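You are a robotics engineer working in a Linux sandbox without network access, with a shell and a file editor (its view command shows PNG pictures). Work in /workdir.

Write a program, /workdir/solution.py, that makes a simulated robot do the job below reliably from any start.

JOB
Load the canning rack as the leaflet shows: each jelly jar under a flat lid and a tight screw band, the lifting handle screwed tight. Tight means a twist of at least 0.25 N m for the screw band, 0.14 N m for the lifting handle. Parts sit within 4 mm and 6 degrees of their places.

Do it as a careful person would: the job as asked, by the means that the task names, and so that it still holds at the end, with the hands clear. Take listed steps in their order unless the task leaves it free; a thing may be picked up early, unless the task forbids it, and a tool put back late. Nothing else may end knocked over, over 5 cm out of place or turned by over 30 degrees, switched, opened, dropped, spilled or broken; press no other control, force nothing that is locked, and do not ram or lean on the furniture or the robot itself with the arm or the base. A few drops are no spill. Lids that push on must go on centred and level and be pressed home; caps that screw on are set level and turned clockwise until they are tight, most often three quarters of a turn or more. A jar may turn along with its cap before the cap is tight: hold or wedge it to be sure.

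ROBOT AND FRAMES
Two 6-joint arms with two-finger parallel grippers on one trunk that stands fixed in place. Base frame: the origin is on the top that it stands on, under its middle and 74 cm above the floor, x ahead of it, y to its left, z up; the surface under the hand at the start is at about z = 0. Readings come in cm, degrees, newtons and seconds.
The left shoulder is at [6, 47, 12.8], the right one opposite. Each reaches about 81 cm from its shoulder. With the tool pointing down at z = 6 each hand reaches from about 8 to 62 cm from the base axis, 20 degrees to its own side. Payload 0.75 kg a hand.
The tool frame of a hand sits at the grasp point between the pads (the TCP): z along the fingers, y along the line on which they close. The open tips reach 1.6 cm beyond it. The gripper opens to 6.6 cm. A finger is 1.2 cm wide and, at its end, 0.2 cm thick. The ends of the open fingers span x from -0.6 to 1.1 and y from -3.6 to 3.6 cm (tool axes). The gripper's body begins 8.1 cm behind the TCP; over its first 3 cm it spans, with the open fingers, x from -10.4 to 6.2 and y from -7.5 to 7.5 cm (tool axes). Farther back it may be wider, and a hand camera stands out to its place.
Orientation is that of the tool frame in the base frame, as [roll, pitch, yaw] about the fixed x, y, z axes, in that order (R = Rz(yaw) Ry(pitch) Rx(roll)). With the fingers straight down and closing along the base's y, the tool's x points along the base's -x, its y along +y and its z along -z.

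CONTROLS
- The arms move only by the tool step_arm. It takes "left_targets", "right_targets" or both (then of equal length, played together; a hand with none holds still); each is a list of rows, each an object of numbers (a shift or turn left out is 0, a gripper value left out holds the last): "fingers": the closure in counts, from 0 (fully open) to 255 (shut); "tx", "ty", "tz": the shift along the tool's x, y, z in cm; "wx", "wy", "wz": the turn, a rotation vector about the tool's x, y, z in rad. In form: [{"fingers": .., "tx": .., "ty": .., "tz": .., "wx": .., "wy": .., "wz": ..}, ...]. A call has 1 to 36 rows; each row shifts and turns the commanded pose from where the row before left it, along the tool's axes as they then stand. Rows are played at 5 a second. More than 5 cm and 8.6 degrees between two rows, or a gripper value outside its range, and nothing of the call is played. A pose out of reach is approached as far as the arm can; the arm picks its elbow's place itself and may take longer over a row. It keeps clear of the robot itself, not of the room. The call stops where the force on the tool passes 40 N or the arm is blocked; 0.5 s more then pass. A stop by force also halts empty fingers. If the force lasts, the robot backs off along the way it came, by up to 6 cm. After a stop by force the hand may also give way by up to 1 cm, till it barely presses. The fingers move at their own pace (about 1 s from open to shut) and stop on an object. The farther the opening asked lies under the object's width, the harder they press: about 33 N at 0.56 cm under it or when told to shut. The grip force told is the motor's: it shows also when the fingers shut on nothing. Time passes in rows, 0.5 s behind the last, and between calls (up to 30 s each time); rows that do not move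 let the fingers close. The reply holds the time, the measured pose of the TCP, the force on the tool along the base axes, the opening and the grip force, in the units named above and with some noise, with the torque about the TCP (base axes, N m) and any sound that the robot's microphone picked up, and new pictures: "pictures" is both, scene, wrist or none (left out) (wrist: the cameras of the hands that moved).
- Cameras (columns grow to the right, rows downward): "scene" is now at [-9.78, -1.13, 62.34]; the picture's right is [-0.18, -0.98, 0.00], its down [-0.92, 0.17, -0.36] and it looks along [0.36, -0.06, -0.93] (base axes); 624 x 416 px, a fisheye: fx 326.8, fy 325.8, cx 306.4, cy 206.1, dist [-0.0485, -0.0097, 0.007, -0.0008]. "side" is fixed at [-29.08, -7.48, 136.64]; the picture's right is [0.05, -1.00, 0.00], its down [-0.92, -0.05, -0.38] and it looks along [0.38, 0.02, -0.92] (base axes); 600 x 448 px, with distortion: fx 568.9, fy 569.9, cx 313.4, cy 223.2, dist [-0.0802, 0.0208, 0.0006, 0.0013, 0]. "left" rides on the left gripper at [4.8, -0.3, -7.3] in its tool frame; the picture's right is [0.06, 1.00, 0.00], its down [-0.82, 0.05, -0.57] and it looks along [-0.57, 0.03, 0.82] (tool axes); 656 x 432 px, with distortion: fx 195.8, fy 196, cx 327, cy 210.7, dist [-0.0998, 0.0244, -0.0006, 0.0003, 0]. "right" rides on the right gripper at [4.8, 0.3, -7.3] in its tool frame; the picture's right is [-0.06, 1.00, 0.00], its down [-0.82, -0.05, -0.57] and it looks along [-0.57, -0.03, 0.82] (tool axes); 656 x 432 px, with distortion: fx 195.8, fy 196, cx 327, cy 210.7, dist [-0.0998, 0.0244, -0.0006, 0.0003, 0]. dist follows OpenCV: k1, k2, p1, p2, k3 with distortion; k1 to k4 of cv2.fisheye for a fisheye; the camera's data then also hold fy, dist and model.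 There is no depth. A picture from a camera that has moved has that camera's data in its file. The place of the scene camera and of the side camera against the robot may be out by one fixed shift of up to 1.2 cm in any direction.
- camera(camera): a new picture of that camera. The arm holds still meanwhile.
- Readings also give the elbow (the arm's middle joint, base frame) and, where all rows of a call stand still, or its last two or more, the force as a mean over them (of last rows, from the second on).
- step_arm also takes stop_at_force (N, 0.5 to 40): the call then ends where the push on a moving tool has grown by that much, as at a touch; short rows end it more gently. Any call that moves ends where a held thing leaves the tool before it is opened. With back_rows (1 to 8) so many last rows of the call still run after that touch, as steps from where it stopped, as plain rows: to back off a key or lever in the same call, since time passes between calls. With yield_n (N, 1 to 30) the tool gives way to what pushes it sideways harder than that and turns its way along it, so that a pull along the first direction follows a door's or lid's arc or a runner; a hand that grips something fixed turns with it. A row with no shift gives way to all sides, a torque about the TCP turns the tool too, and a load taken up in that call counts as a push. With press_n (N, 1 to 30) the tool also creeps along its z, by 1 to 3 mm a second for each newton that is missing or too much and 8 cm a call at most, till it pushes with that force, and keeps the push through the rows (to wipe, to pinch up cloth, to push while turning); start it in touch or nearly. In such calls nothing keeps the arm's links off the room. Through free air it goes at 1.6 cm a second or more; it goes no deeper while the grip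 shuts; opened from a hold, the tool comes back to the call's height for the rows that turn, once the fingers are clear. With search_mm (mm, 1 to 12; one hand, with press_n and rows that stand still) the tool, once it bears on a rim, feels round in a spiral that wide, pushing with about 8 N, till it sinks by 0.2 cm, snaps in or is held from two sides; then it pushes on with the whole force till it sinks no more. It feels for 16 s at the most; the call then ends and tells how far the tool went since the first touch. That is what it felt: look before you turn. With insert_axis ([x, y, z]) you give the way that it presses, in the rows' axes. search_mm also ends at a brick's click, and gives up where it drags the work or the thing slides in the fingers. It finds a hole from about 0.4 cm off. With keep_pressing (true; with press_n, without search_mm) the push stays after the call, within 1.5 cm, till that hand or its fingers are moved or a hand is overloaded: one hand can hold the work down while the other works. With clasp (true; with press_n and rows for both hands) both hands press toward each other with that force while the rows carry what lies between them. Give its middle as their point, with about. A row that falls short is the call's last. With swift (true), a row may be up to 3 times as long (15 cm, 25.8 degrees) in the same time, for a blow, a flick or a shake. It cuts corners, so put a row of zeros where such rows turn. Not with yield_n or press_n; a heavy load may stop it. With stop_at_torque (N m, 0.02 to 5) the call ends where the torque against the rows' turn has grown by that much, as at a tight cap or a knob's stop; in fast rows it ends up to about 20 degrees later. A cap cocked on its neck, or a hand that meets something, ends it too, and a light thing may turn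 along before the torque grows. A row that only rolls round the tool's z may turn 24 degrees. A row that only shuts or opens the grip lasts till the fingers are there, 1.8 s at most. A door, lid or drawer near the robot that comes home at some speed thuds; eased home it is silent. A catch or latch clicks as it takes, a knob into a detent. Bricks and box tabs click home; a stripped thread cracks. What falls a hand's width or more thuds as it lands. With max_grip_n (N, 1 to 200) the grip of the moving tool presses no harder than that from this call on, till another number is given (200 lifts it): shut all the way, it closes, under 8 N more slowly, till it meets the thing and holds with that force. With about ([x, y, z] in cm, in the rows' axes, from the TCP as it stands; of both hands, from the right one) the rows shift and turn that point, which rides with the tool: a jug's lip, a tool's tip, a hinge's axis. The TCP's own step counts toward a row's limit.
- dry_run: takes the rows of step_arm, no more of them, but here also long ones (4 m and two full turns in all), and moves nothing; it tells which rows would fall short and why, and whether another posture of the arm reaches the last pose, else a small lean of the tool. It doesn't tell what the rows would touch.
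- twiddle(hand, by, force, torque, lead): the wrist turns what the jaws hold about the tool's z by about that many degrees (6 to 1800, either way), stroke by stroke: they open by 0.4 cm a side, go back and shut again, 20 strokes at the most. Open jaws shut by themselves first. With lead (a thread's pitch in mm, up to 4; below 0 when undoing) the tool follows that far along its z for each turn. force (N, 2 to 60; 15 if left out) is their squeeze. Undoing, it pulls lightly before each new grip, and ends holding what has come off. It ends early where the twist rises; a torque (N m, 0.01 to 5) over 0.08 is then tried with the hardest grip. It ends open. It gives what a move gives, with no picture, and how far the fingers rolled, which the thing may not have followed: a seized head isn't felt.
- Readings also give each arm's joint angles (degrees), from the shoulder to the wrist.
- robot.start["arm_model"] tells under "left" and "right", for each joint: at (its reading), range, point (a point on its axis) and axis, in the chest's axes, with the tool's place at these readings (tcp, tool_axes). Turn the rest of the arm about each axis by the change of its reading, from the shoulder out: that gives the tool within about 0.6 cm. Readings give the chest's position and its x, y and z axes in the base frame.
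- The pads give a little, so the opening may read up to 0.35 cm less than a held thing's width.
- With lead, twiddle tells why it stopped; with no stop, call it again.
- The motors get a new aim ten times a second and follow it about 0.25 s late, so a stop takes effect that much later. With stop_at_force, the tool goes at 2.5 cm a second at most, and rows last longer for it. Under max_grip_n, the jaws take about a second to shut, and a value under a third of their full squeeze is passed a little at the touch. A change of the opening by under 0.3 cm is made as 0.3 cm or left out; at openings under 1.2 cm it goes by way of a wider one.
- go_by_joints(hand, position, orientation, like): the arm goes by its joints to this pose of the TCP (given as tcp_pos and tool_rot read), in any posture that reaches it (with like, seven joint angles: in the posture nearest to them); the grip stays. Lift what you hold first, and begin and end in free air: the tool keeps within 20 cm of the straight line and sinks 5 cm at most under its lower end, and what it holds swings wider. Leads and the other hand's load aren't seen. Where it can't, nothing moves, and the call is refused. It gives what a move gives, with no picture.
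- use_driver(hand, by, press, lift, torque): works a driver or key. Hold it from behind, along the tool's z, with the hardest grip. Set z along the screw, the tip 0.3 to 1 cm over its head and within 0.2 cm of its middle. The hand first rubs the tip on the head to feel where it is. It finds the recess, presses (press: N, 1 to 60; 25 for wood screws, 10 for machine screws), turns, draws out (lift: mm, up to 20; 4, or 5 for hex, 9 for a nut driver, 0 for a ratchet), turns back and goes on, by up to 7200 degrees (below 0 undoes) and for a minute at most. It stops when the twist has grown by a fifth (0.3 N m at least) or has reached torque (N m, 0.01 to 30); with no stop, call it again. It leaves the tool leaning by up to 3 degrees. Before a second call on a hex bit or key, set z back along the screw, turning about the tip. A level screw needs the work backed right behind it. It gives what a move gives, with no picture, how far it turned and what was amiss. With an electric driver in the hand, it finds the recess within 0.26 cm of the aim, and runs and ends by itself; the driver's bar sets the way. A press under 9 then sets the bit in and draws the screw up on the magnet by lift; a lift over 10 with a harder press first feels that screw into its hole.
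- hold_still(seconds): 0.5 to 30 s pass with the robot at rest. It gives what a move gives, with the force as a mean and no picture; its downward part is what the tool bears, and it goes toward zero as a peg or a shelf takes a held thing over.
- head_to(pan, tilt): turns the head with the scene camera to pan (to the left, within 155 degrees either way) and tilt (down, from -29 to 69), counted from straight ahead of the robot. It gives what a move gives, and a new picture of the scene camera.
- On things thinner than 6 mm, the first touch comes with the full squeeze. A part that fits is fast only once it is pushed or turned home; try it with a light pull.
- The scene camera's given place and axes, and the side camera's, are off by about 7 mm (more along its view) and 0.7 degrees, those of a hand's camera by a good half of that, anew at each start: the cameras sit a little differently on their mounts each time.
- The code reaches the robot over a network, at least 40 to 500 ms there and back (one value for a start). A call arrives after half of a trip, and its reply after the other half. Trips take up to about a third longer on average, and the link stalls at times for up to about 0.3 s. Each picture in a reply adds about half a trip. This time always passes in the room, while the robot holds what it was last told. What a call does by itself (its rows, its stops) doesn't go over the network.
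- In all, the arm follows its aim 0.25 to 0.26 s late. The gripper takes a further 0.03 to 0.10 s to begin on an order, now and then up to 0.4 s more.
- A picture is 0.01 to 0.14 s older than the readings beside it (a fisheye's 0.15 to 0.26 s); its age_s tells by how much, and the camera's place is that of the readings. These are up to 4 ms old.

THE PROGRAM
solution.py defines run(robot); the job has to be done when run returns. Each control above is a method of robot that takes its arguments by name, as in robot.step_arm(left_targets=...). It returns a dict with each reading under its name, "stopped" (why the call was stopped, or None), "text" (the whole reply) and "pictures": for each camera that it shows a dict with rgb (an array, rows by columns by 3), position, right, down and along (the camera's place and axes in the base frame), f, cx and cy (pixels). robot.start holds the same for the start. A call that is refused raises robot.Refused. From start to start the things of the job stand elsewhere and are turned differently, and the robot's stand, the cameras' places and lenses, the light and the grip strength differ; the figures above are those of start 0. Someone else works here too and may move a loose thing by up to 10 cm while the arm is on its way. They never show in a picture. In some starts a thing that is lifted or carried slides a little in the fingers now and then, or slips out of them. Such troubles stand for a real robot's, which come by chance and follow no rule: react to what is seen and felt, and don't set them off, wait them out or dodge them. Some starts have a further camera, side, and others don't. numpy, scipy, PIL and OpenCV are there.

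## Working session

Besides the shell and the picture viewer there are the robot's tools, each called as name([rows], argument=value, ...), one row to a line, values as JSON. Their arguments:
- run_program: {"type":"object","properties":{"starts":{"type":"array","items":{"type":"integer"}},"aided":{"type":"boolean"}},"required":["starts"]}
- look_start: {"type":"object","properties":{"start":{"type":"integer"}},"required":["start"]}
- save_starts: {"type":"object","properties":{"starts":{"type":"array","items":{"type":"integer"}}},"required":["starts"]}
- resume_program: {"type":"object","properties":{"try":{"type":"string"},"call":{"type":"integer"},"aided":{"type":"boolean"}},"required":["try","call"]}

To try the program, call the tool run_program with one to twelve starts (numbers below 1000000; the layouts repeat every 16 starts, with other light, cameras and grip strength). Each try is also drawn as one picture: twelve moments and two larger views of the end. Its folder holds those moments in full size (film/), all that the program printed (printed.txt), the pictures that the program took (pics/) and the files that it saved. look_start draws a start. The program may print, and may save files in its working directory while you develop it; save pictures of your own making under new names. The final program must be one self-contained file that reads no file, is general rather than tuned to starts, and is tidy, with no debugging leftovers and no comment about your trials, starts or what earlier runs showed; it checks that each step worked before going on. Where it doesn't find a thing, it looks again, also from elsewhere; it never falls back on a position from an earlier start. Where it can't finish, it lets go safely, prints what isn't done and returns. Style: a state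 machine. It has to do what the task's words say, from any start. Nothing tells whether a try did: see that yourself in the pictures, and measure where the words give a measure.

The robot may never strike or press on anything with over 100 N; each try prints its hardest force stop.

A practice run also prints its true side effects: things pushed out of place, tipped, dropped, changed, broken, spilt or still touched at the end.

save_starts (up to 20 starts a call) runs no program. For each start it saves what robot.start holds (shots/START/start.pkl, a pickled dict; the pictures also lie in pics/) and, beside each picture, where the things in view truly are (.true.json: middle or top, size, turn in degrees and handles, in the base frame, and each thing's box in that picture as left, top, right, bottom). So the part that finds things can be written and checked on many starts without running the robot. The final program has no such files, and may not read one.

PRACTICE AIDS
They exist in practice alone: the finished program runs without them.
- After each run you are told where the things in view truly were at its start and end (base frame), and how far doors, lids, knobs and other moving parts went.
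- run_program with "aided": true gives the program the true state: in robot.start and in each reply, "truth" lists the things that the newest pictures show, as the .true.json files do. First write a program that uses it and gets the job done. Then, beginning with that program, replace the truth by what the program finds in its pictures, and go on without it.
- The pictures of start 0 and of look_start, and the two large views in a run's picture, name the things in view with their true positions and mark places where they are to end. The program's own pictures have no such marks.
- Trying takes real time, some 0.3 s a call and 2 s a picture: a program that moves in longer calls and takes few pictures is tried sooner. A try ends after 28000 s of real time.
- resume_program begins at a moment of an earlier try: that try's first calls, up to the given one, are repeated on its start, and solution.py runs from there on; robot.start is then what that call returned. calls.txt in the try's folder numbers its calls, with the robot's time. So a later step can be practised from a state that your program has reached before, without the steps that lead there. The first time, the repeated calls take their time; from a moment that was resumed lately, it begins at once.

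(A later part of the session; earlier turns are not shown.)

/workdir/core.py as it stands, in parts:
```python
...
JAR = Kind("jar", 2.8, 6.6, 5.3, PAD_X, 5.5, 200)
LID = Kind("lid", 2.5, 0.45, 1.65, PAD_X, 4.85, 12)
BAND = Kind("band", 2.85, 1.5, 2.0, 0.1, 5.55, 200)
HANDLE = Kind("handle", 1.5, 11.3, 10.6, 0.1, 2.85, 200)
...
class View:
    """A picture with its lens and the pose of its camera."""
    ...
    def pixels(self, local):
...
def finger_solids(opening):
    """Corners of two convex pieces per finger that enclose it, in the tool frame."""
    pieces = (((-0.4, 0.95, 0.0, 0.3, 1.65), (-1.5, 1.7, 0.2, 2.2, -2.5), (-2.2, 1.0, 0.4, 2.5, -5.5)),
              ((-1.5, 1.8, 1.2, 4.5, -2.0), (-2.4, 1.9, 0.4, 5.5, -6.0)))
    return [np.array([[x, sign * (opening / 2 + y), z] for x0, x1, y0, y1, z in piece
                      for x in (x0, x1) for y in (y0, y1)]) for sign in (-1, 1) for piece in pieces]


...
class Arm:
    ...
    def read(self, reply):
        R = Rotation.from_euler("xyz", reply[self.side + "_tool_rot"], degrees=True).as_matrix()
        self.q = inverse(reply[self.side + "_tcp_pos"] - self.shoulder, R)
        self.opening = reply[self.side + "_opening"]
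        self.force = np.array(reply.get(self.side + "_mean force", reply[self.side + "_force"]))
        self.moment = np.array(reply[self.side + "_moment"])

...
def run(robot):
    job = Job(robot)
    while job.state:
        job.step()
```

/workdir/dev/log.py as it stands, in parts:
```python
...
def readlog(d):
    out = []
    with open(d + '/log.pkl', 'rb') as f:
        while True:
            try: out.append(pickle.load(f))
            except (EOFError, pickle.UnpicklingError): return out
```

```bash
cd /workdir; cat src/f_job.py
```

```text
# ---------------------------------------------------------------- the job

class Job:
    """The state machine: each state is a method that returns the next state."""

    def __init__(self, robot):
        self.robot = robot
        self.calibration = Calibration()
        self.arms = [Arm(robot, side, self.calibration) for side in ("left", "right")]
        self.room = Room(self.calibration, [arm.shoulder for arm in self.arms])
        self.calibrated, self.screwed, self.tight = set(), set(), set()
        self.arm = self.thing = self.number = self.spot = None
        self.state, self.troubles = self.survey, 0

    def step(self):
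        try:
            self.state = self.state()
        except Trouble as trouble:
            print(f"{self.state.__name__}: {trouble}")
            self.troubles += 1
            self.state = self.recover if self.troubles <= MAX_TROUBLES else self.give_up

    # ------------------------------------------------------------ getting about

    def other(self, arm):
        return self.arms[arm is self.arms[0]]

    def cruising_height(self, arm):
        depth = TIP if arm.load is None else max(TIP, -(outline_of(arm.load) @ arm.R[2]).min())
        return self.room.ceiling() + 1.5 + depth

    def room_along(self, arm, path):
        return self.room.clearance([arm.model.tool(q) for q in path], load=arm.load)

    def travel(self, arm, p, R):
        """Takes a hand up, over everything and down to a pose."""
        height = self.cruising_height(arm)
        if arm.p[2] < height - 0.5:
            above = at_height(arm.p, height)
            arm.move(above, arm.eased(above, arm.R))
        over = at_height(p, max(p[2], height))
        R_over = arm.eased(over, R)
        path = arm.arc(over, R_over)
        if self.room_along(arm, path) < 1:
            detour = []
            for end, turned in ((arm.p, arm.R), (over, R), (None, R_over)):
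                point = over if end is None else arm.polar(arm.bearing(end), 30, max(end[2], 16))
                detour += arm.arc(point, turned, detour[-1] if detour else None)
            path = max(path, detour, key=lambda way: self.room_along(arm, way))
        if self.room_along(arm, path) < -0.5:
            raise Trouble(f"the {arm.side} hand finds no clear way")
        arm.follow(path + (arm.line(p, arm.eased(p, R), 1.5, path[-1]) if p[2] < height else []))

    def park_pose(self, arm):
        return arm.polar(0, 28, 22), facing(0)

    def park(self, arm):
        p, R = self.park_pose(arm)
        if np.linalg.norm(arm.p - p) > 2 or angle_between(arm.R, R) > 10 * DEG:
            if lean(-arm.R[:, 2]) > 30 * DEG:
                self.swing(arm, p, R)
            else:
                self.travel(arm, p, R)

    def swing(self, arm, p, R):
        """Changes between upright and slanting poses, by way of a higher one if need be."""
        ways = [arm.swing(p, R)]
        for point in (arm.polar(arm.bearing(p), 35, 26), arm.polar(arm.bearing(arm.p), 35, 26)):
            for turned in (arm.R, R):
                first = arm.swing(point, rot_z(arm.bearing(point) - arm.bearing(p if turned is R else arm.p)) @ turned)
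                ways.append(first + arm.swing(p, R, first[-1]))
        path = max(ways, key=lambda way: min(self.room_along(arm, way), 1.5))
        if self.room_along(arm, path) < -0.5:
            raise Trouble(f"the {arm.side} hand finds no clear way")
        arm.follow(path)

    def take_over(self, arm):
        self.park(self.other(arm))
        self.arm = arm

    def withdraw(self, arm, distance):
        """Opens the hand and draws it back along its fingers."""
        arm.relax()
        arm.release()
        arm.move(arm.p - distance * arm.R[:, 2], arm.R, step=0.8)

    # ------------------------------------------------------------ looking

    def refresh(self, view, centre):
        """Brings the loose parts round centre up to date from a view."""
        found = find_things(view, self.room, centre, 16)
        stale = [thing for thing in self.room.things if gap(thing.middle, centre) < 14 and view.shows(thing)]
        kept = [thing for thing in self.room.things if thing not in stale]
        self.room.things = found + [thing for thing in kept if all(gap(thing.middle, new.middle) > 3 for new in found)]

    def spot_again(self, arm, thing):
        """Looks for a loose part where it was last seen, and measures it."""
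        view = arm.look()
        self.refresh(view, thing.middle)
        alike = [other for other in self.room.things if other.kind is thing.kind and gap(other.middle, thing.middle) < 14]
        if not alike:
            raise Trouble(f"the {thing.kind.name} is no longer there")
        nearest = min(alike, key=lambda other: gap(other.middle, thing.middle))
        if gap(nearest.middle, thing.middle) < 4:
            measured = measure(view, nearest)
            if measured is None:
                raise Trouble(f"the {thing.kind.name} is not clear to see")
            nearest.p, nearest.axis = measured.p, measured.axis
        return nearest

    def view_place(self, arm, number):
        """Looks at a place of the rack from beside it, so that nothing held hides it."""
        target = self.room.place(number)
        for turn in np.array([160, -160, 120, -120, 80, -80]) * DEG:
            heading = arm.bearing(target) + turn
            p, R = at_height(target + 4.5 * towards(heading), self.cruising_height(arm) + 1.5), facing(heading)
            if self.room.clearance([(p, arm.eased(p, R))], load=arm.load) > 1:
                self.travel(arm, p, R)
                view = arm.look()
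                self.calibration.loosen_rack(0.15, 0.5 * DEG)
                yield view, arm.check_rack(view)

    def see_part(self, arm, kind, number, guess=None):
        """Measures a part in the rack and notes where it is; None if it isn't there."""
        for view, _ in islice(self.view_place(arm, number), 3):
            thing = measure(view, guess or self.room.part(kind, number), free_height=True)
            if thing is not None:
                self.room.record(kind, number, thing)
                return thing
        return None

    def see_load(self, arm, view):
        if abs(arm.opening - arm.load.kind.width) > 0.5:
            raise Trouble(f"the {arm.load.kind.name} has left the fingers")
        arm.load = measure_held(view, arm) or arm.load

    # ------------------------------------------------------------ gripping and setting down

    def grip(self, arm, thing, p, R, width):
        arm.settle(p - R[:, 2] * ((p - arm.p) @ R[:, 2]), R, across=0.12, along=0.5)
        if arm.creep(p, R) > 0.35:
            raise Trouble(f"the fingers met something at the {thing.kind.name}")
        arm.set_fingers(0, max_grip_n=thing.kind.squeeze)
        if abs(arm.opening - width) > 0.35:
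            raise Trouble(f"the fingers did not get the {thing.kind.name}")
        arm.load = thing.relative(arm.p, arm.R)
        arm.load.p[1] = arm.load.axis[1] = 0

    def grip_from_above(self, arm, thing, heading):
        p, R = top_pose(thing, heading)
        self.travel(arm, at_height(p, thing.p[2] + thing.kind.height + TIP + 1), R)
        self.grip(arm, thing, p, R, thing.kind.width)

    def held_pose(self, arm, point, heading):
        """The pose in which the load stands upright with its underside at point."""
        R = facing(heading)
        R = turn_onto(R @ arm.load.axis, UP) @ R
        return point - R @ arm.load.p, R

    def set_down(self, arm, point, heading, entry):
        """Lowers the load onto point, lined up from the height entry on; tells how far above it stopped."""
        self.travel(arm, *self.held_pose(arm, at_height(point, entry + 1.5), heading))
        self.see_load(arm, arm.look())
        p, R = self.held_pose(arm, at_height(point, entry + 0.5), heading)
        arm.move(p, R, step=0.5)
        arm.settle(p, R)
        return arm.creep(*self.held_pose(arm, point - 0.1 * UP, heading), step=0.45) - 0.1

    def wind_back(self, arm):
        """Grips a part that is being screwed on anew, crosswise to the last grip so as to centre it."""
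        load = arm.load
        arm.bear_down(0)
        arm.release(min(load.kind.width + 1.5, FULL_OPENING))
        arm.roll_to(arm.aim[5] - 270 * DEG)
        arm.set_fingers(0, max_grip_n=load.kind.squeeze)
        if abs(arm.opening - load.kind.width) > 0.35:
            raise Trouble(f"the fingers did not get the {load.kind.name}")
        arm.load = load

    # ------------------------------------------------------------ states

    def survey(self):
        """Finds the rack, the loose parts and what else stands about, with the arms out of the way."""
        for arm in sorted(self.arms, key=lambda arm: -arm.sign * arm.p[1]):
            self.park(arm)
        scene = View(self.robot.head_to(pan=0, tilt=62)["pictures"]["scene"])
        rack = find_rack(scene)
        if rack is None:
            raise Trouble("the rack is not to be seen")
        if gap(rack, self.calibration.rack) > 2.5:
            self.calibration.put_rack(rack)
            self.calibrated.clear()
        self.room.scenery = find_scenery(scene, self.room)
        self.room.things = find_things(scene, self.room, np.array([25, 0]), np.array([35, 70]))
        return self.choose if len(self.calibrated) == 2 else self.calibrate

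    def calibrate(self):
        """Lets each hand look at the rack's holes and at its own fingers."""
        for arm in sorted(set(self.arms) - self.calibrated, key=lambda arm: gap(arm.shoulder, self.calibration.rack)):
            self.take_over(arm)
            views, sightings = [], 0
            for short, aside, z, turn, pitch in CALIBRATION_POSES:
                rack = self.calibration.rack
                bearing = arm.bearing(rack)
                p = arm.polar(bearing, min(gap(rack, arm.shoulder) - short, 52 - short), z)
                self.travel(arm, p + aside * towards(bearing + np.pi / 2), facing(bearing + turn * DEG, pitch * DEG))
                views.append(arm.look())
                sightings += arm.check_rack(views[-1])
                if sightings >= 4 and arm.model.add_fingers(views, arm.opening):
                    self.calibrated.add(arm)
                    break
            else:
                raise Trouble(f"the {arm.side} hand does not see the rack well")
        return self.choose

    def choose(self):
        """Picks the next step in the leaflet's order."""
        room = self.room
        for kind in (JAR, LID, BAND, HANDLE):
            numbers = [4] if kind is HANDLE else range(4)
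            self.number = next((n for n in numbers if (kind, n) in room.racked and (kind, n) not in self.screwed), None)
            if kind in (BAND, HANDLE) and self.number is not None:
                return self.screw_band if kind is BAND else self.screw_handle
            empty = [n for n in numbers if (kind, n) not in room.racked]
            if empty:
                return self.assign(kind, empty)
            if kind is BAND and len(self.tight) < 4:
                self.number = min(set(numbers) - self.tight)
                return self.tighten_band
        return self.finish

    def arms_for(self, kind, number):
        target = Thing(kind, at_height(self.room.place(number), TOUCH_Z[kind]))
        return [arm for arm in self.arms if self.room.can_grip(arm, target)]

    def assign(self, kind, empty):
        """Pairs a loose part with an empty place, so that few parts have to change hands."""
        things = [thing for thing in self.room.things if thing.kind is kind]
        if not things:
            raise Trouble(f"no {kind.name} is to be seen")
        if kind is HANDLE and not things[0].upright:
            return self.stand_handle
        takers = [[arm for arm in self.arms if self.room.can_grip(arm, thing, spare=0)] for thing in things]
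        setters = [self.arms_for(kind, number) for number in empty]
        cost = np.array([[gap(thing.p, self.calibration.rack) + (0 if set(take) & set(put) else 100 if take else 1000)
                          for put in setters] for thing, take in zip(things, takers)])
        pairs = zip(*linear_sum_assignment(cost))
        row, column = min(pairs, key=lambda pair: cost[pair] - 150 * (len(takers[pair[0]]) == 2))
        self.thing, self.number = things[row], empty[column]
        if not takers[row] or not setters[column]:
            raise Trouble(f"a {kind.name} or its place is out of reach")
        both = [arm for arm in takers[row] if arm in setters[column]]
        self.take_over(min(both or takers[row], key=lambda arm: gap(arm.shoulder, self.room.place(self.number))))
        return self.fetch

    def fetch(self):
        """Picks up the chosen part, after seeing it twice in the same place."""
        arm, thing, heading = self.arm, self.thing, None
        for height in (4.0, 1.0, 1.0, 1.0, 1.0):
            liked = 0.0 if heading is None else wrap(heading - arm.bearing(thing.p))
            heading = self.room.plan_grip(arm, thing, liked)
            if heading is None or not thing.upright:
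                raise Trouble(f"the {thing.kind.name} cannot be gripped where it is")
            p, R = top_pose(thing, heading)
            z = thing.p[2] + thing.kind.height + TIP + 1
            self.travel(arm, at_height(p, z if height == 1 else max(z + 2, self.cruising_height(arm))), R)
            before, thing = thing.p.copy(), self.spot_again(arm, thing)
            if gap(thing.p, before) > 4:
                self.thing = thing
                return self.fetch
            if height == 1 and gap(thing.p, before) < 0.4:
                break
        self.room.things.remove(thing)
        self.grip(arm, thing, *top_pose(thing, heading), thing.kind.width)
        arm.move(arm.p + 2 * UP, arm.R, step=0.7)
        return self.put_in_rack if arm in self.arms_for(thing.kind, self.number) else self.relay

    def put_on_table(self, arm, spot):
        kind = arm.load.kind
        heading = self.room.plan_grip(arm, spot)
        if self.set_down(arm, spot.p, heading, 0.3) > 0.5:
            raise Trouble(f"the {kind.name} does not come down on the table")
        self.withdraw(arm, kind.height - kind.grip + TIP + 1)
        self.room.things.append(spot)

    def relay(self):
        """Sets the part down where the other hand can take it."""
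        spot = self.room.plan_spot(self.arm.load.kind, self.arms)
        if spot is None:
            raise Trouble("there is no room to pass a part on")
        self.put_on_table(self.arm, spot)
        return self.choose

    def put_in_rack(self):
        """Sets the held part on its place in the rack."""
        arm, kind, number = self.arm, self.arm.load.kind, self.number
        below = {LID: JAR, BAND: LID}.get(kind)
        for view, rack_seen in self.view_place(arm, number):
            self.see_load(arm, view)
            seen = below and measure(view, self.room.part(below, number))
            if seen:
                self.room.record(below, number, seen)
            if seen or (rack_seen and not below):
                break
        else:
            raise Trouble(f"the place for the {kind.name} is not to be seen")
        point = at_height(seen.p if below else self.room.place(number), TOUCH_Z[kind])
        liked = -160 * DEG if kind in (JAR, LID) and wrap(heading_of(-arm.R[:, 0]) - arm.bearing(point)) < 0 else 160 * DEG
        heading = self.room.plan_grip(arm, Thing(kind, point), liked, spare=-0.5)
        entry = {JAR: CUP_Z, HANDLE: STUD_Z}.get(kind, TOUCH_Z[LID] + 0.3)
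        if heading is None or self.set_down(arm, point, heading, entry) > 0.5:
            raise Trouble(f"the {kind.name} does not come down on its place")
        self.room.record(kind, number, Thing(kind, point))
        if kind in (BAND, HANDLE):
            return self.screw_band if kind is BAND else self.screw_handle
        self.withdraw(arm, kind.height - kind.grip + TIP + 1)
        seen = self.see_part(arm, kind, number)
        if seen is None or gap(seen.p, point) > 0.5 or abs(seen.p[2] - point[2]) > 0.4:
            del self.room.racked[kind, number]
            raise Trouble(f"the {kind.name} does not sit in its place")
        return self.choose

    def regrip(self, kind):
        """Takes hold of a part in the rack from above, with the wrist wound back."""
        arm = min(self.arms, key=lambda arm: gap(arm.shoulder, self.room.place(self.number)))
        self.take_over(arm)
        thing = self.see_part(arm, kind, self.number)
        heading = thing and self.room.plan_grip(arm, thing, 160 * DEG, spare=-0.5)
        if heading is None:
            raise Trouble(f"the {kind.name} in the rack cannot be gripped")
        self.grip_from_above(arm, thing, heading)

    def screw_band(self):
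        """Runs a band down its thread with one hand, pressing so that the jar does not turn along."""
        if self.arm.load is None:
            self.regrip(BAND)
        arm = self.arm
        for stroke in range(4):
            if stroke:
                self.wind_back(arm)
            arm.bear_down(BAND_PRESS)
            height = arm.p[2]
            arm.roll_to(JOINT_HIGH[5])
            if stroke and height - arm.p[2] < 0.35:
                break
        self.withdraw(arm, 2.5)
        seen = self.see_part(arm, BAND, self.number)
        if seen is None:
            del self.room.racked[BAND, self.number]
            raise Trouble("the band is not on its jar")
        self.screwed.add((BAND, self.number))
        return self.choose

    def tighten_band(self):
        """One hand holds the jar while the other twists its band tight."""
        near = min(self.arms, key=lambda arm: gap(arm.shoulder, self.room.place(self.number)))
        self.take_over(near)
        band = self.see_part(near, BAND, self.number)
        if band is None:
            raise Trouble("the band is not to be seen on its jar")
        plan = self.room.plan_two_hands(self.arms, band.p)
        if plan is None:
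            raise Trouble("there is no room to hold the jar")
        (holder, *hold), (turner, heading, elevation) = plan
        self.park(near)
        jar = self.room.part(JAR, self.number)
        self.reach_in(holder, jar, *side_pose(at_height(band.p, HOLD_Z), *hold))
        point = at_height(band.p, TURN_Z)
        self.reach_in(turner, band, *side_pose(point, heading + SWEEP, elevation))
        for stroke in range(MAX_STROKES):
            if self.twist_against(holder, turner, point, heading, elevation):
                self.tight.add(self.number)
                break
            turner.relax()
            turner.release()
            p, R = side_pose(point, heading + SWEEP, elevation)
            turner.follow([turner.model.joints(*side_pose(point, heading, elevation)), turner.model.joints(p, R)])
            self.grip(turner, band, p, R, BAND.width)
        for arm in (turner, holder):
            self.withdraw(arm, 6)
            arm.move(arm.p + 8 * UP, arm.R)
            self.park(arm)
        if self.number not in self.tight:
            raise Trouble("the band does not get tight")
        return self.choose

    def reach_in(self, arm, thing, p, R):
        high, behind, near, _ = way_in(p, R)
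        self.swing(arm, *high)
        arm.move(*behind)
        arm.move(*near, step=1.0)
        self.grip(arm, thing, p, R, thing.kind.width)

    def twist_against(self, holder, turner, point, heading, elevation):
        """One short sweep of the turning hand; tells whether both hands then feel a tight band."""
        for turn in np.linspace(SWEEP, -SWEEP, 5)[1:]:
            reply = turner.follow([turner.model.joints(*side_pose(point, heading + turn, elevation))], rest=2, free=False)
            holder.read(reply)
            if -holder.moment[2] > HOLDER_TWIST and turner.moment[2] > TURNER_TWIST:
                return True
        return False

    def stand_handle(self):
        """Takes the lying handle by its rod and stands it on the table, so that it can be held by its knob."""
        handle = next(thing for thing in self.room.things if thing.kind is HANDLE)
        for height in (9.0, 4.0, 4.0, 4.0, 4.0):
            plan = self.room.plan_rod_grip(self.arms, handle)
            if plan is None:
                raise Trouble("the handle cannot be gripped")
            arm, p, R = plan
            self.take_over(arm)
            self.travel(arm, p + height * UP, R)
            before, handle = handle.middle, self.spot_again(arm, handle)
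            if handle.upright or gap(handle.middle, before) > 4:
                return self.choose
            if height < 5 and gap(handle.middle, before) < 0.4:
                break
        arm, p, R = self.room.plan_rod_grip([arm], handle)
        self.room.things.remove(handle)
        self.grip(arm, handle, p, R, ROD_WIDTH)
        arm.move(arm.p + 2 * UP, arm.R, step=0.7)
        setters = self.arms_for(HANDLE, 4)
        plan = self.room.plan_standing(arm, arm.load, arm if arm in setters else self.other(arm))
        if plan is None:
            raise Trouble("there is no room to stand the handle up")
        spot, p, R = plan
        arm.move(at_height(arm.p, 17), arm.eased(at_height(arm.p, 17), arm.R))
        self.swing(arm, p + 9 * UP, R)
        arm.move(p + 1.2 * UP, R)
        arm.settle(p + 1.2 * UP, R)
        arm.creep(p - 0.5 * UP, R, step=0.3)
        self.withdraw(arm, 6)
        self.room.things.append(spot)
        arm.move(arm.p + 8 * UP, arm.R)
        self.park(arm)
        return self.choose

    def screw_handle(self):
        """Screws the handle onto the stud till the twist rises, pressing so that the rack does not turn along."""
        if self.arm.load is None:
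            self.regrip(HANDLE)
        arm, stiff = self.arm, 0
        arm.bear_down(HANDLE_PRESS)
        for _ in range(MAX_HANDLE_STEPS):
            if arm.aim[5] > JOINT_HIGH[5] - 5 * DEG:
                self.wind_back(arm)
                arm.bear_down(HANDLE_PRESS)
            arm.roll_to(min(arm.aim[5] + (8 if stiff else 18) * DEG, JOINT_HIGH[5]))
            if arm.moment[2] > HANDLE_TWIST:
                self.withdraw(arm, 3.5)
                self.screwed.add((HANDLE, 4))
                return self.choose
            stiff = stiff + 1 if arm.moment[2] > 0.6 * HANDLE_TWIST else 0
            if stiff > 5:
                break
            if stiff:
                arm.bear_down(HANDLE_PRESS + stiff)
        raise Trouble("the handle does not get tight")

    def recover(self):
        """Frees both hands, then starts again from a fresh look at the table."""
        for arm in self.arms:
            if arm.load is not None and abs(arm.opening - arm.load.kind.width) < 0.5 and arm.p[2] > 0:
                pass
            if arm.opening < FULL_OPENING - 0.3 or arm.p[2] < 12:
                self.withdraw(arm, 4)
        return self.survey

    def finish(self):
        for arm in self.arms:
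            self.park(arm)
        print("The rack is loaded.")

    def give_up(self):
        print("Not done.")


def run(robot):
    job = Job(robot)
    while job.state:
        job.step()
```

```bash
cd /workdir; cat build.sh dev/log.py dev/harness.py dev/cheat.py dev/cfg.py dev/t.py dev/load.py dev/plantest.py dev/plantest2.py; cat mont.py; ls runs
```

```text
#!/bin/bash
# ./build.sh            -> final solution.py ;  ./build.sh dev/x.py ... -> with dev harness appended
cd /workdir
cat src/*.py > core.py
if [ $# -gt 0 ]; then cat core.py dev/log.py "$@" > solution.py; else cp core.py solution.py; fi
python3 -m py_compile solution.py && wc -l solution.py


# ================================================================ DEV HARNESS
import pickle, time, traceback, io, copy
np.set_printoptions(precision=2, suppress=True, linewidth=200)
class Logged:
    def __init__(s, robot, n=0):
        s._r = robot; s.start = robot.start; s.Refused = robot.Refused; s._f = open('log.pkl', 'wb'); s.n = n
        s.truth = robot.start.get('truth'); s.time = 0; s.note('start', {}, robot.start)
    def note(s, name, k, o):
        if o:
            o = {a: b for a, b in o.items() if a != 'text'}
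            o['pictures'] = {c: {a: b for a, b in p.items() if a != 'rgb'} for c, p in (o.get('pictures') or {}).items()}
        pickle.dump((name, k, o, s.n), s._f); s._f.flush()
    def __getattr__(s, n):
        if n.startswith('__'): raise AttributeError(n)
        def f(**k):
            o = getattr(s._r, n)(**k); s.n += 1; s.note(n, k, o); s.time = o.get('time', s.time); s.last = o
            if o.get('pictures'): s.truth = o.get('truth')
            odd = {x: o[x] for x in o if x not in ('text', 'pictures', 'truth', 'stopped') and not x.startswith(('left_', 'right_', 'chest', 'head', 'time')) and 'joints allow' not in x}
            if odd or o.get('stopped'): print('      !', s.n, o.get('stopped'), odd)
            return o
        return f
def readlog(d):
    out = []
    with open(d + '/log.pkl', 'rb') as f:
        while True:
            try: out.append(pickle.load(f))
            except (EOFError, pickle.UnpicklingError): return out
RESUME = None
VERBOSE = True
STOP_AT = None
G = {}
def say(*a):
    if VERBOSE: print('   ', G['robot'].n, *a)
def plain(t): return None if t is None else (t.kind.name, t.p.copy(), t.axis.copy())
KIND = {k.name: k for k in (JAR, LID, BAND, HANDLE)}
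def unplain(t): return None if t is None else Thing(KIND[t[0]], t[1], t[2])
def freeze(v, job):
    if isinstance(v, Thing): return ('@thing', plain(v), next((i for i, t in enumerate(job.room.things) if t is v), None))
    if isinstance(v, Kind): return ('@kind', v.name)
    if isinstance(v, Arm): return ('@arm', job.arms.index(v))
    if callable(v) and hasattr(v, '__self__'): return ('@state', v.__name__)
    if isinstance(v, (list, set, tuple)): return ('@' + type(v).__name__, [freeze(x, job) for x in v])
    if isinstance(v, dict): return ('@dict', [(freeze(a, job), freeze(b, job)) for a, b in v.items()])
    return v
def thaw(v, job, things=None):
    if not (isinstance(v, tuple) and v and isinstance(v[0], str) and v[0][0] == '@'): return v
    t = v[0][1:]
    if t == 'thing': return things[v[2]] if things and v[2] is not None else unplain(v[1])
    if t == 'kind': return KIND[v[1]]
    if t == 'arm': return job.arms[v[1]]
    if t == 'state': return getattr(job, v[1])
    if t == 'dict': return {thaw(a, job, things): thaw(b, job, things) for a, b in v[1]}
    return dict(list=list, set=set, tuple=tuple)[t](thaw(x, job, things) for x in v[1])
def snapshot(job):
    f = lambda o, skip: {k: freeze(v, job) for k, v in vars(o).items() if k not in skip and not isinstance(v, View)}
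    return dict(job=f(job, ('robot', 'calibration', 'arms', 'room')), room=f(job.room, ('calibration',)), cal=(job.calibration.x.copy(), job.calibration.P.copy()),
                arms=[f(a, ('robot', 'model')) for a in job.arms], mounts=[(a.model.mount_p, a.model.mount_R) for a in job.arms], start=G['start'])
def restore(robot, path):
    st = pickle.load(open(path, 'rb')); now = robot.start; robot.start = G['start'] = st['start']; job = Job(robot)
    job.calibration.x, job.calibration.P = st['cal']
    for k, v in st['room'].items(): setattr(job.room, k, thaw(v, job))
    for k, v in st['job'].items(): setattr(job, k, thaw(v, job, job.room.things))
    for a, d, m in zip(job.arms, st['arms'], st['mounts']):
        for k, v in d.items(): setattr(a, k, thaw(v, job))
        a.model.mount_p, a.model.mount_R = m; a.read(now)
    robot.n = int(path.split('_')[-1][:-4]); return job
_look = Arm.look
def look(arm):
    v = _look(arm); v.n = arm.robot.n; v.truth = arm.robot.truth
    import sys as _s; tag = _s._getframe(1).f_code.co_name
    arm.robot.note('view', dict(tag=tag, state=G['job'].state.__name__, side=arm.side, p=v.p, R=v.R, tool=(arm.p, arm.R), opening=arm.opening, q=arm.q, x=arm.model.calibration.x.copy(),
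                                mount=arm.model.mount(), load=plain(arm.load), number=G['job'].number), None)
    return v
Arm.look = look
_check = Arm.check_rack
def check_rack(arm, view):
    ok = _check(arm, view); c = arm.model.calibration
    arm.robot.note('placed', dict(p=view.p, R=view.R, tool=(arm.p, arm.R), ok=ok, x=c.x.copy()), None)
    say('rack', ok, c.rack[:2], '%.1f' % (c.rack_turn / DEG)); return ok
Arm.check_rack = check_rack
_settle = Arm.settle
def settle(arm, p, R, *a, **k):
    n, e0 = arm.robot.n, arm.p - p; _settle(arm, p, R, *a, **k)
    say('settle', arm.side, p, 'from', e0, 'to', arm.p - p, 'tilt %.1f' % (angle_between(R, arm.R) / DEG), 'calls', arm.robot.n - n)
Arm.settle = settle
_creep = Arm.creep
def creep(arm, p, R, *a, **k):
    ok = _creep(arm, p, R, *a, **k); say('creep', ok, p, 'miss', arm.p - p, 'F', arm.force); return ok
Arm.creep = creep
_fingers = Arm.set_fingers
def set_fingers(arm, opening, **k):
    p = arm.p; _fingers(arm, opening, **k)
    if opening < 1: say('grip', arm.side, arm.opening, arm.robot.last[arm.side + '_gripper_force'], 'moved', arm.p - p, 'M', arm.moment)
Arm.set_fingers = set_fingers
def run(robot):
    robot = G['robot'] = Logged(robot)
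    G['start'] = {k: ({c: dict(p, rgb=p['rgb'][:4, :4]) for c, p in v.items()} if k == 'pictures' else v) for k, v in robot.start.items()}
    job = G['job'] = restore(robot, RESUME) if RESUME else Job(robot)
    if RESUME and 'prepare' in globals(): prepare(job)
    while job.state:
        name = job.state.__name__
        if name not in ('choose',):
            print(robot.n, 't=%.0f' % robot.time, name, job.arm and job.arm.side, job.thing and job.thing.kind.name, job.number, flush=True)
        pickle.dump(snapshot(job), open('state_%d.pkl' % robot.n, 'wb'))
        if STOP_AT and STOP_AT(job): print('STOP_AT'); return
        try:
            job.step()
        except Exception:
            print(traceback.format_exc()); return
    print('END calls', robot.n, 'time', robot.time, 'troubles', job.troubles)
NAMES = {'homemade jelly jar': JAR, 'flat lid': LID, 'screw band': BAND, 'lifting handle': HANDLE}
def thing_from(t):
    k = NAMES[t['name']]; c = np.array(t['centre'])
    if t['tilt'] > 20 and k is not HANDLE: say('TILTED', t['name'], t['centre'], t['tilt'])
    if t['tilt'] > 45 and t['tilt'] < 135: ax = towards(t['yaw'] * DEG); return Thing(k, c - ax * k.height / 2, ax)
    return Thing(k, at_height(c, (t['foot_top_z'][0] + c[2] - k.height / 2) / 2))
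def true(name): return [t for t in G['robot'].truth if t['name'] == name]
def find_rack(view):
    t = true('canning rack')[0]; c = G['job'].calibration
    if not G['job'].calibrated:
        c.x[c.RACK] = [*t['centre'][:2], wrap(t['yaw'] * DEG, np.pi / 2)]; c.P[c.RACK, c.RACK] = np.array([.03, .03, .3 * DEG]) ** 2
    return np.array(t['centre'])
def find_scenery(view, room):
    out = []
    for t in G['robot'].truth:
        a = t['yaw'] * DEG; u = towards(a); n = towards(a + np.pi / 2); c = np.array(t['centre'])
        if t['name'] == 'leaflet':
            if n[0] < 0: n = -n
            out += [(*(c + u * s + n * (-9.65 + d + 1.5))[:2], 1.7, h) for s in np.arange(-20, 21, 2) for d, h in ((0, 6), (2, 12), (4, 18), (6, 27))]
        if t['name'] == 'lid board': out += [(*(c + u * s)[:2], 3.1, 0.7) for s in np.arange(-13, 14, 2)]
    return out
def find_things(view, room, centre, half):
    out = [thing_from(t) for t in G['robot'].truth if t['name'] in NAMES]
    return [t for t in out if gap(t.middle, room.calibration.rack) > 10.5 and np.all(np.abs(t.middle[:2] - centre[:2]) < half)]
def measure(view, thing, free_height=False):
    T = [t for t in G['robot'].truth if NAMES.get(t['name']) is thing.kind and gap(t['centre'], thing.middle) < 2]
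    if not T: return None
    t = min(T, key=lambda t: gap(t['centre'], thing.middle)); say('truth', t['name'], t['centre'], 'yaw', t['yaw'], 'tilt', t['tilt'], 'expected', thing.middle); return thing_from(t)
def measure_held(view, arm):
    w = arm.load.carried(arm.p, arm.R)
    T = [t for t in G['robot'].truth if NAMES.get(t['name']) is w.kind and np.linalg.norm(t['centre'] - w.middle) < 3]
    if not T: return None
    d = arm.R.T @ (T[0]['centre'] - w.middle); say('held off', d, 'tilt', T[0]['tilt'], 'vs %.1f' % (lean(w.axis) / DEG))
    return Thing(w.kind, arm.load.p + d * [1, 0, 1] * (np.abs(d) > 0.2), arm.load.axis)
_roll = Arm.roll_to
def roll_to(arm, angle):
    _roll(arm, angle); say('roll q6 %.0f' % (arm.q[5] / DEG), arm.p, 'F', arm.force, 'M', arm.moment, 'open', arm.opening)
Arm.roll_to = roll_to
_bear = Arm.bear_down
def bear_down(arm, f):
    p = arm.p; _bear(arm, f); say('bear', p, '->', arm.p, 'F', arm.force)
Arm.bear_down = bear_down
_follow = Arm.follow
def follow(arm, path, rest=0, free=True):
    r = _follow(arm, path, rest, free)
    if rest == 2: say('two hands', arm.moment, r[G['job'].other(arm).side + '_moment'], 'F', arm.force)
    return r
Arm.follow = follow
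MAX_TROUBLES = 4
MAX_STROKES = 6
RESUME = '/workdir/runs/016_start0/state_201.pkl'
def prepare(job):
    job.state = job.stand_handle
    def choose():
        if (HANDLE, 4) in job.screwed: return extra
        if (HANDLE, 4) in job.room.racked: return job.screw_handle
        return job.assign(HANDLE, [4])
    job.choose = choose
    def extra():
        job.see_part(job.arm, HANDLE, 4)
        return None
    global freeze
    fz = freeze
    freeze = lambda v, j: None if callable(v) and not hasattr(v, '__self__') else fz(v, j)
import sys, os; sys.path.insert(0,'/workdir')
exec(open('/workdir/core.py').read()); exec(open('/workdir/dev/log.py').read()); exec(open('/workdir/dev/harness.py').read().split("_look = Arm.look")[0])
class FakeRobot:
    class Refused(Exception): pass
def job_at(d, n):
    L = readlog(d); r = FakeRobot()
    cur = dict(L[0][2])
    for name,k,o,m in L:
        if o and m <= n and 'left_tcp_pos' in o: cur = dict(cur, **o)
    r.start = cur
    job = restore(r, '%s/state_%d.pkl' % (d, n)); return job, L
import sys,pickle,time; sys.path.insert(0,'/workdir/dev')
from views import *
NAMES={'homemade jelly jar':JAR,'flat lid':LID,'screw band':BAND,'lifting handle':HANDLE}
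class FakeRobot:
    def __init__(s,n): s.start=pickle.load(open(f'/workdir/shots/{n}/start.pkl','rb'))
def thing_from(t):
    k=NAMES[t['name']]; c=np.array(t['centre'])
    if t['tilt']>45: ax=towards(t['yaw']*DEG); return Thing(k,c-ax*k.height/2,ax)
    return Thing(k,at_height(c,t['foot_top_z'][0]))
def scenery_from(T):
    out=[]
    for t in T:
        a=t['yaw']*DEG; u=towards(a); n=towards(a+np.pi/2); c=np.array(t['centre'])
        if t['name']=='leaflet':
            if n[0]<0: n=-n
            out+=[(*(c+u*s+n*(-9.65+d+1.5))[:2],1.7,h) for s in np.arange(-20,21,2) for d,h in ((0,6),(2,12),(4,18),(6,27))]
        if t['name']=='lid board': out+=[(*(c+u*s)[:2],3.1,0.7) for s in np.arange(-13,14,2)]+[(*(c+u*s)[:2],1.4,1.5) for s in (-12,-4,4,12)]
    return out
def setup(s):
    T=pickle.load(open(f'/workdir/shots/{s}/truth.pkl','rb')); rb=FakeRobot(s); cal=Calibration()
    arms=[Arm(rb,x,cal) for x in ('left','right')]; room=Room(cal,[a.shoulder for a in arms])
    rk=[t for t in T if t['name']=='canning rack'][0]; cal.x[cal.RACK]=[*rk['centre'][:2],wrap(rk['yaw']*DEG,np.pi/2)]
    room.things=[thing_from(t) for t in T if t['name'] in NAMES]; room.scenery=scenery_from(T)
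    return cal,arms,room
if __name__=='__main__':
  print(len(HAND_SHAPE))
  for s in range(16):
    cal,arms,room=setup(s); t0=time.time(); line=f'{s:2d}'
    for kind in (JAR,LID,BAND):
        T=[t for t in room.things if t.kind is kind]
        g=lambda t:''.join(a.side[0] for a in arms if room.plan_grip(a,t)) or '-'
        cups=[Thing(kind,at_height(cal.cup(k),TOUCH_Z[kind])) for k in range(4)]
        cg=lambda t:''.join(a.side[0] for a in arms if a.reaches(*room.grip_pose(Thing(kind,t.p+UP*(3 if kind is JAR else 1)),a.bearing(t.p)))) or '-'
        sp=room.plan_relay(Thing(kind,[99,99,0]),*arms)
        line+=f' | {kind.name} '+','.join(map(g,T))+' > '+','.join(map(cg,cups))+f' {sp.p[:2] if sp else None}'
        room.things=[t for t in room.things if t.kind is not kind]
        for k in range(4): room.record(k,cups[k])
    print(line,'%.1fs'%(time.time()-t0))
from plantest import *
for s in range(16):
    cal,arms,room=setup(s); t0=time.time(); line=f'{s:2d}'
    room.things=[t for t in room.things if t.kind is HANDLE]
    for k in range(4):
        for kind in (JAR,LID,BAND): room.record(kind,k,Thing(kind,at_height(cal.cup(k),SEAT_Z[kind])))
    for k in range(4):
        pl=room.plan_two_hands(arms,cal.cup(k))
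        if pl is None: line+=' | NONE'; continue
        (h,hh,he),(t,th,te)=pl; c=cal.cup(k); ph=side_pose(at_height(c,HOLD_Z),hh,he); sh=hand_shape(6.0)
        pts=[side_pose(at_height(c,TURN_Z),th+d,te) for d in(-SWEEP,SWEEP)]
        bt=cKDTree(np.concatenate([p+sh@R.T for p,R in pts])).query(ph[0]+sh@ph[1].T)[0].min()
        line+=' | %s %4.0f %2.0f %4.0f %2.0f (%.1f %.1f %.1f)'%(h.side[0],wrap(hh)/DEG,he/DEG,wrap(th-hh-np.pi)/DEG,te/DEG,room.clearance([ph],c),room.clearance(pts,c),bt)
    print(line,'%.1fs'%(time.time()-t0),flush=True)
import sys, cv2, numpy as np
# usage: mont.py out cols scale files...
out,cols,scale=sys.argv[1],int(sys.argv[2]),float(sys.argv[3])
ims=[]
for f in sys.argv[4:]:
    crop=None
    if '@' in f:
        f,c=f.split('@'); crop=[int(v) for v in c.split(',')]
    im=cv2.imread(f)
    if crop: im=im[crop[1]:crop[3],crop[0]:crop[2]]
    im=cv2.resize(im,None,fx=scale,fy=scale,interpolation=cv2.INTER_CUBIC if scale>1 else cv2.INTER_AREA)
    cv2.putText(im,f.split('/')[-1][:-4],(4,14),0,0.45,(0,255,255),1)
    ims.append(im)
h=max(i.shape[0] for i in ims); w=max(i.shape[1] for i in ims)
rows=(len(ims)+cols-1)//cols
M=np.zeros((rows*h,cols*w,3),np.uint8)
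for k,i in enumerate(ims):
    M[k//cols*h:k//cols*h+i.shape[0],k%cols*w:k%cols*w+i.shape[1]]=i
cv2.imwrite(out,M)
002_start1
003_start0
004_start0
004_start14
004_start7
005_start14
006_start0
007_start0
008_start0
009_start0
010_start0
011_start0
012_start0
013_start0
015_start0
016_start0
017_start0
018_start100
018_start101
018_start102
018_start103
018_start104
018_start105
018_start106
018_start107
```

```bash
cd /workdir; ls runs/018_start103 runs/018_start103/film; grep -n "stand_handle" runs/018_start103/printed.txt | head; awk '/stand_handle/{f=1} f' runs/018_start103/printed.txt | head -90
```

```text
runs/018_start103:
calls.txt
film
film.png
log.pkl
pics
printed.txt
solution.py
state_0.pkl
state_104.pkl
state_126.pkl
state_139.pkl
state_152.pkl
state_154.pkl
state_166.pkl
state_185.pkl
state_194.pkl
state_20.pkl
state_21.pkl
state_210.pkl
state_219.pkl
state_239.pkl
state_249.pkl
state_273.pkl
state_283.pkl
state_3.pkl
state_301.pkl
state_303.pkl
state_313.pkl
state_331.pkl
state_332.pkl
state_342.pkl
state_354.pkl
state_36.pkl
state_381.pkl
state_391.pkl
state_405.pkl
state_426.pkl
state_436.pkl
state_451.pkl
state_478.pkl
state_491.pkl
state_508.pkl
state_510.pkl
state_524.pkl
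state_539.pkl
state_560.pkl
state_598.pkl
state_60.pkl
state_634.pkl
state_671.pkl
state_711.pkl
state_726.pkl
state_729.pkl
state_73.pkl
state_732.pkl
state_747.pkl
state_750.pkl
state_753.pkl
state_766.pkl
state_769.pkl
state_772.pkl
state_781.pkl
state_784.pkl
state_786.pkl
state_799.pkl
state_91.pkl

runs/018_start103/film:
00_0s.png
01_46s.png
02_91s.png
03_133s.png
04_219s.png
05_351s.png
06_533s.png
07_695s.png
08_858s.png
09_1009s.png
10_1220s.png
11_1322s.png
324:711 t=1186 stand_handle right band None
331:stand_handle: the left hand was stopped: stopped in row 1 (left hand): the held thing left the tool; the commanded pose is now the measured one
334:732 t=1220 stand_handle left band None
340:stand_handle: the fingers did not get the handle
343:753 t=1250 stand_handle left band None
349:stand_handle: the fingers did not get the handle
352:772 t=1277 stand_handle left band None
359:stand_handle: the fingers did not get the handle
362:786 t=1304 stand_handle left band None
368:stand_handle: the fingers did not get the handle
711 t=1186 stand_handle right band None
    713 truth lifting handle [30.5, 26.0, 1.5] yaw 164.0 tilt 90 expected [30.5 26.   1.5]
    715 truth lifting handle [30.5, 26.0, 1.5] yaw 164.0 tilt 90 expected [30.5 26.   1.5]
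    716 settle left [27.61 26.83  5.81] from [ 1.41 -0.51  0.54] to [ 0.1   0.07 -0.02] tilt 0.3 calls 1
    723 creep -0.0025002815192739177 [28.89 26.46  2.16] miss [ 0.09 -0.07  0.03] F [-0.9 -2.1  6. ]
    724 grip left 0.87 33.0 moved [ 0.05 -0.01 -0.04] M [-0.12 -0.05  0.02]
      ! 726 stopped in row 1 (left hand): the held thing left the tool; the commanded pose is now the measured one {'stopped in row 1 (left hand)': 'the held thing left the tool; the commanded pose is now the measured one'}
stand_handle: the left hand was stopped: stopped in row 1 (left hand): the held thing left the tool; the commanded pose is now the measured one
726 t=1208 recover left band None
729 t=1212 survey left band None
732 t=1220 stand_handle left band None
    734 truth lifting handle [30.6, 25.7, 1.5] yaw -106.0 tilt 90 expected [30.6 25.7  1.5]
    736 truth lifting handle [30.6, 25.7, 1.5] yaw -106.0 tilt 90 expected [30.6 25.7  1.5]
    739 settle left [29.78 22.83  5.74] from [0.3  1.23 0.46] to [ 0.06  0.1  -0.03] tilt 0.7 calls 3
    746 creep 0.04699930402602282 [30.14 24.09  2.16] miss [-0.04 -0.01  0.04] F [ 0.4 -4.   4.3]
    747 grip left 0.0 25.2 moved [-0.03  0.09 -0.12] M [0.1  0.03 0.02]
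stand_handle: the fingers did not get the handle
747 t=1239 recover left band None
750 t=1244 survey left band None
753 t=1250 stand_handle left band None
    755 truth lifting handle [30.9, 26.8, 1.5] yaw 72.0 tilt 90 expected [30.9 26.8  1.5]
    757 truth lifting handle [30.9, 26.8, 1.5] yaw 72.0 tilt 90 expected [30.9 26.8  1.5]
    758 settle left [31.81 29.61  5.66] from [-0.5  -1.24  0.49] to [ 0.01 -0.03 -0.1 ] tilt 0.2 calls 1
    765 creep 0.051257929741369876 [31.42 28.4   2.16] miss [0.12 0.03 0.03] F [4.4 1.1 7.7]
    766 grip left 0.0 25.9 moved [-0.21 -0.1  -0.16] M [ 0.    0.14 -0.02]
stand_handle: the fingers did not get the handle
766 t=1267 recover left band None
769 t=1271 survey left band None
772 t=1277 stand_handle left band None
    775 truth lifting handle [32.4, 47.7, 29.9] yaw 174.0 tilt 89 expected [32.4 47.7 29.9]
    778 truth lifting handle [32.6, 47.8, 34.4] yaw 174.0 tilt 88 expected [32.6 47.8 34.4]
    779 settle left [31.09 48.   34.65] from [-0.63 -0.06 -0.22] to [ 0.06  0.01 -0.02] tilt 0.5 calls 1
    780 creep 0.03523598690970383 [30.94 48.04 35.06] miss [-0.05 -0.18 -0.05] F [ 0.9 -1.3 -9. ]
      ! 781 None {'heard': 'thud'}
    781 grip left 0.0 25.6 moved [-0.06  0.07  0.22] M [0.08 0.16 0.07]
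stand_handle: the fingers did not get the handle
781 t=1293 recover left band None
784 t=1297 survey left band None
786 t=1304 stand_handle left band None
    788 truth lifting handle [46.2, 57.2, 1.5] yaw 149.0 tilt 90 expected [46.2 57.2  1.5]
    790 truth lifting handle [46.2, 57.2, 1.5] yaw 149.0 tilt 90 expected [46.2 57.2  1.5]
    792 settle left [43.68 58.71  5.63] from [ 1.01 -0.72  0.45] to [ 0.03 -0.04 -0.23] tilt 0.4 calls 2
    798 creep 0.11621141229691613 [44.76 58.06  2.16] miss [0.06 0.13 0.12] F [-1.7  1.3  6. ]
    799 grip left 0.0 24.7 moved [ 0.06 -0.09 -0.16] M [-0.06  0.19 -0.12]
stand_handle: the fingers did not get the handle
799 t=1322 give_up left band None
Not done.
END calls 799 time 1322.2 troubles 5
```

```bash
cd /workdir; ls runs/018_start103/pics | tail -22; sed -n '722,730p' runs/018_start103/calls.txt | cut -c1-400; python3 mont.py /tmp/m.png 3 0.7 $(ls runs/018_start103/pics/*left.png | tail -10 | head -6)
```

```text
794_left.json
794_left.png
796_left.json
796_left.png
813_scene.json
813_scene.png
815_left.json
815_left.png
817_left.json
817_left.png
832_scene.json
832_scene.png
835_left.json
835_left.png
838_left.json
838_left.png
846_scene.json
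846_scene.png
848_left.json
848_left.png
850_left.json
850_left.png
722 1202.2 s step_arm
723 1203.2 s step_arm
724 1205.2 s step_arm
725 1206.4 s step_arm
726 1207.7 s step_arm
727 1208.5 s step_arm
728 1210.3 s step_arm
729 1211.9 s step_arm
730 1212.9 s step_arm
```

View /tmp/m.png

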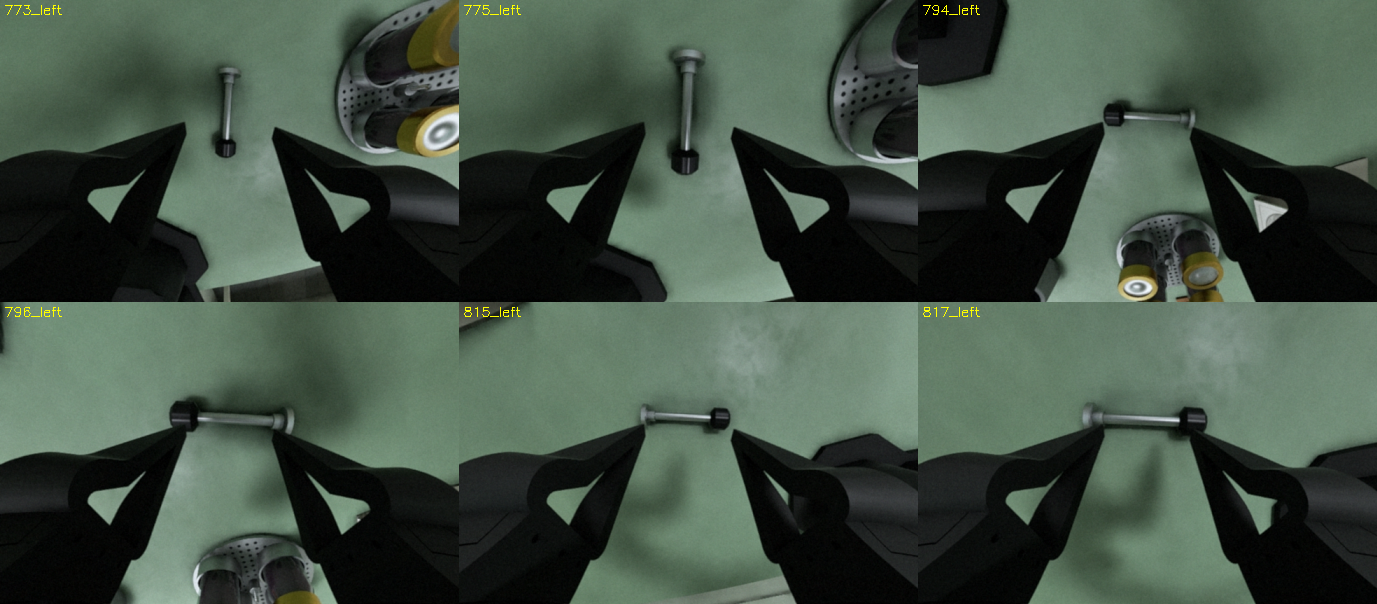

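```bash
cd /workdir; cat > dev/data.py <<'EOF'
import sys, os, glob, json, pickle
sys.path.insert(0,'/workdir')
exec(open('/workdir/core.py').read()); exec(open('/workdir/dev/log.py').read())
NAMES = {'homemade jelly jar': JAR, 'flat lid': LID, 'screw band': BAND, 'lifting handle': HANDLE}
KIND = {k.name: k for k in (JAR, LID, BAND, HANDLE)}
def records(d):
    """one dict per picture taken in a run"""
    L = readlog(d); files = sorted(glob.glob(d + '/pics/*.png'), key=lambda f: (int(os.path.basename(f).split('_')[0]), f))
    files = [f for f in files if not os.path.basename(f).startswith('000_')]
    out = []; i = 0; x = None
    for name, k, o, n in L[1:]:
        if name == 'view':
            out[-1].update(k); x = k['x']; continue
        if name == 'placed':
            out[-1].update(k); x = k['x']; continue
        if o and o.get('pictures'):
            for cam, pic in o['pictures'].items():
                f = files[i]; i += 1
                assert f.endswith(cam + '.png'), (f, cam, n)
                out.append(dict(file=f, cam=cam, pic=pic, truth=o.get('truth'), n=n, run=d, tag='scene' if cam == 'scene' else None, x=x))
    return out
def view_of(r):
    pic = dict(r['pic'], rgb=cv2.imread(r['file'])[..., ::-1]); v = View(pic)
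    if 'p' in r:
        v.p, v.R = r['p'], r['R']; p, R = r['mount']
        for solid in finger_solids(r['opening']):
            corners = np.clip(v.pixels((solid - p) @ R), -3000, 3000).astype(np.int32)
            cv2.fillConvexPoly(v.blind, cv2.convexHull(corners), 1.0)
    v.truth = r['truth']; return v
def all_records(pattern='/workdir/runs/018_*'):
    return [r for d in sorted(glob.glob(pattern)) for r in records(d)]
if __name__ == '__main__':
    from collections import Counter
    R = all_records(); print(len(R)); print(Counter((r['tag'], r.get('state'), r.get('load') and r['load'][0]) for r in R))
    print(R[0]['truth'][:3]); print([t['name'] for t in R[0]['truth']])
EOF
./build.sh; python3 dev/data.py
```

```text
1384 solution.py
703
Counter({('spot_again', 'fetch', None): 259, ('calibrate', 'calibrate', None): 64, ('view_place', 'put_in_rack', None): 59, ('view_place', 'tighten_band', None): 33, ('view_place', 'put_in_rack', 'jar'): 31, ('set_down', 'put_in_rack', 'jar'): 31, ('view_place', 'put_in_rack', 'lid'): 28, ('set_down', 'put_in_rack', 'lid'): 28, ('view_place', 'put_in_rack', 'band'): 28, ('set_down', 'put_in_rack', 'band'): 28, ('view_place', 'screw_band', None): 28, ('scene', None, None): 27, ('spot_again', 'stand_handle', None): 18, ('set_down', 'relay', 'lid'): 14, ('set_down', 'relay', 'band'): 11, ('set_down', 'relay', 'jar'): 7, ('view_place', 'put_in_rack', 'handle'): 4, ('set_down', 'put_in_rack', 'handle'): 4, ('view_place', 'screw_handle', None): 1})
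[{'name': 'canning rack', 'centre': [34.2, -10.3, 1.7], 'size': [20.2, 20.2, 3.4], 'yaw': 90.0, 'tilt': 0, 'foot_top_z': [0.0, 3.4]}, {'name': 'homemade jelly jar', 'centre': [25.3, 15.4, 3.3], 'size': [5.6, 5.6, 6.6], 'yaw': 119.0, 'tilt': 0, 'foot_top_z': [0.0, 6.6]}, {'name': 'flat lid', 'centre': [29.6, -25.5, 1.7], 'size': [5.0, 5.0, 0.5], 'yaw': -88.0, 'tilt': 0, 'foot_top_z': [1.5, 1.9]}]
['canning rack', 'homemade jelly jar', 'flat lid', 'homemade jelly jar', 'flat lid', 'homemade jelly jar', 'flat lid', 'homemade jelly jar', 'flat lid', 'screw band', 'screw band', 'screw band', 'screw band', 'lifting handle', 'lid board', 'leaflet']
```

```bash
cd /workdir; python3 - <<'EOF'
import subprocess
exec(open('dev/data.py').read().split("if __name__")[0])
R=all_records()
fs=[]
for s in range(100,108):
    fs.append([r['file'] for r in R if r['run'].endswith(str(s)) and r['tag']=='scene'][0])
subprocess.run(['python3','mont.py','/tmp/m.png','3','1']+fs)
EOF
```

```text
(no output)
```

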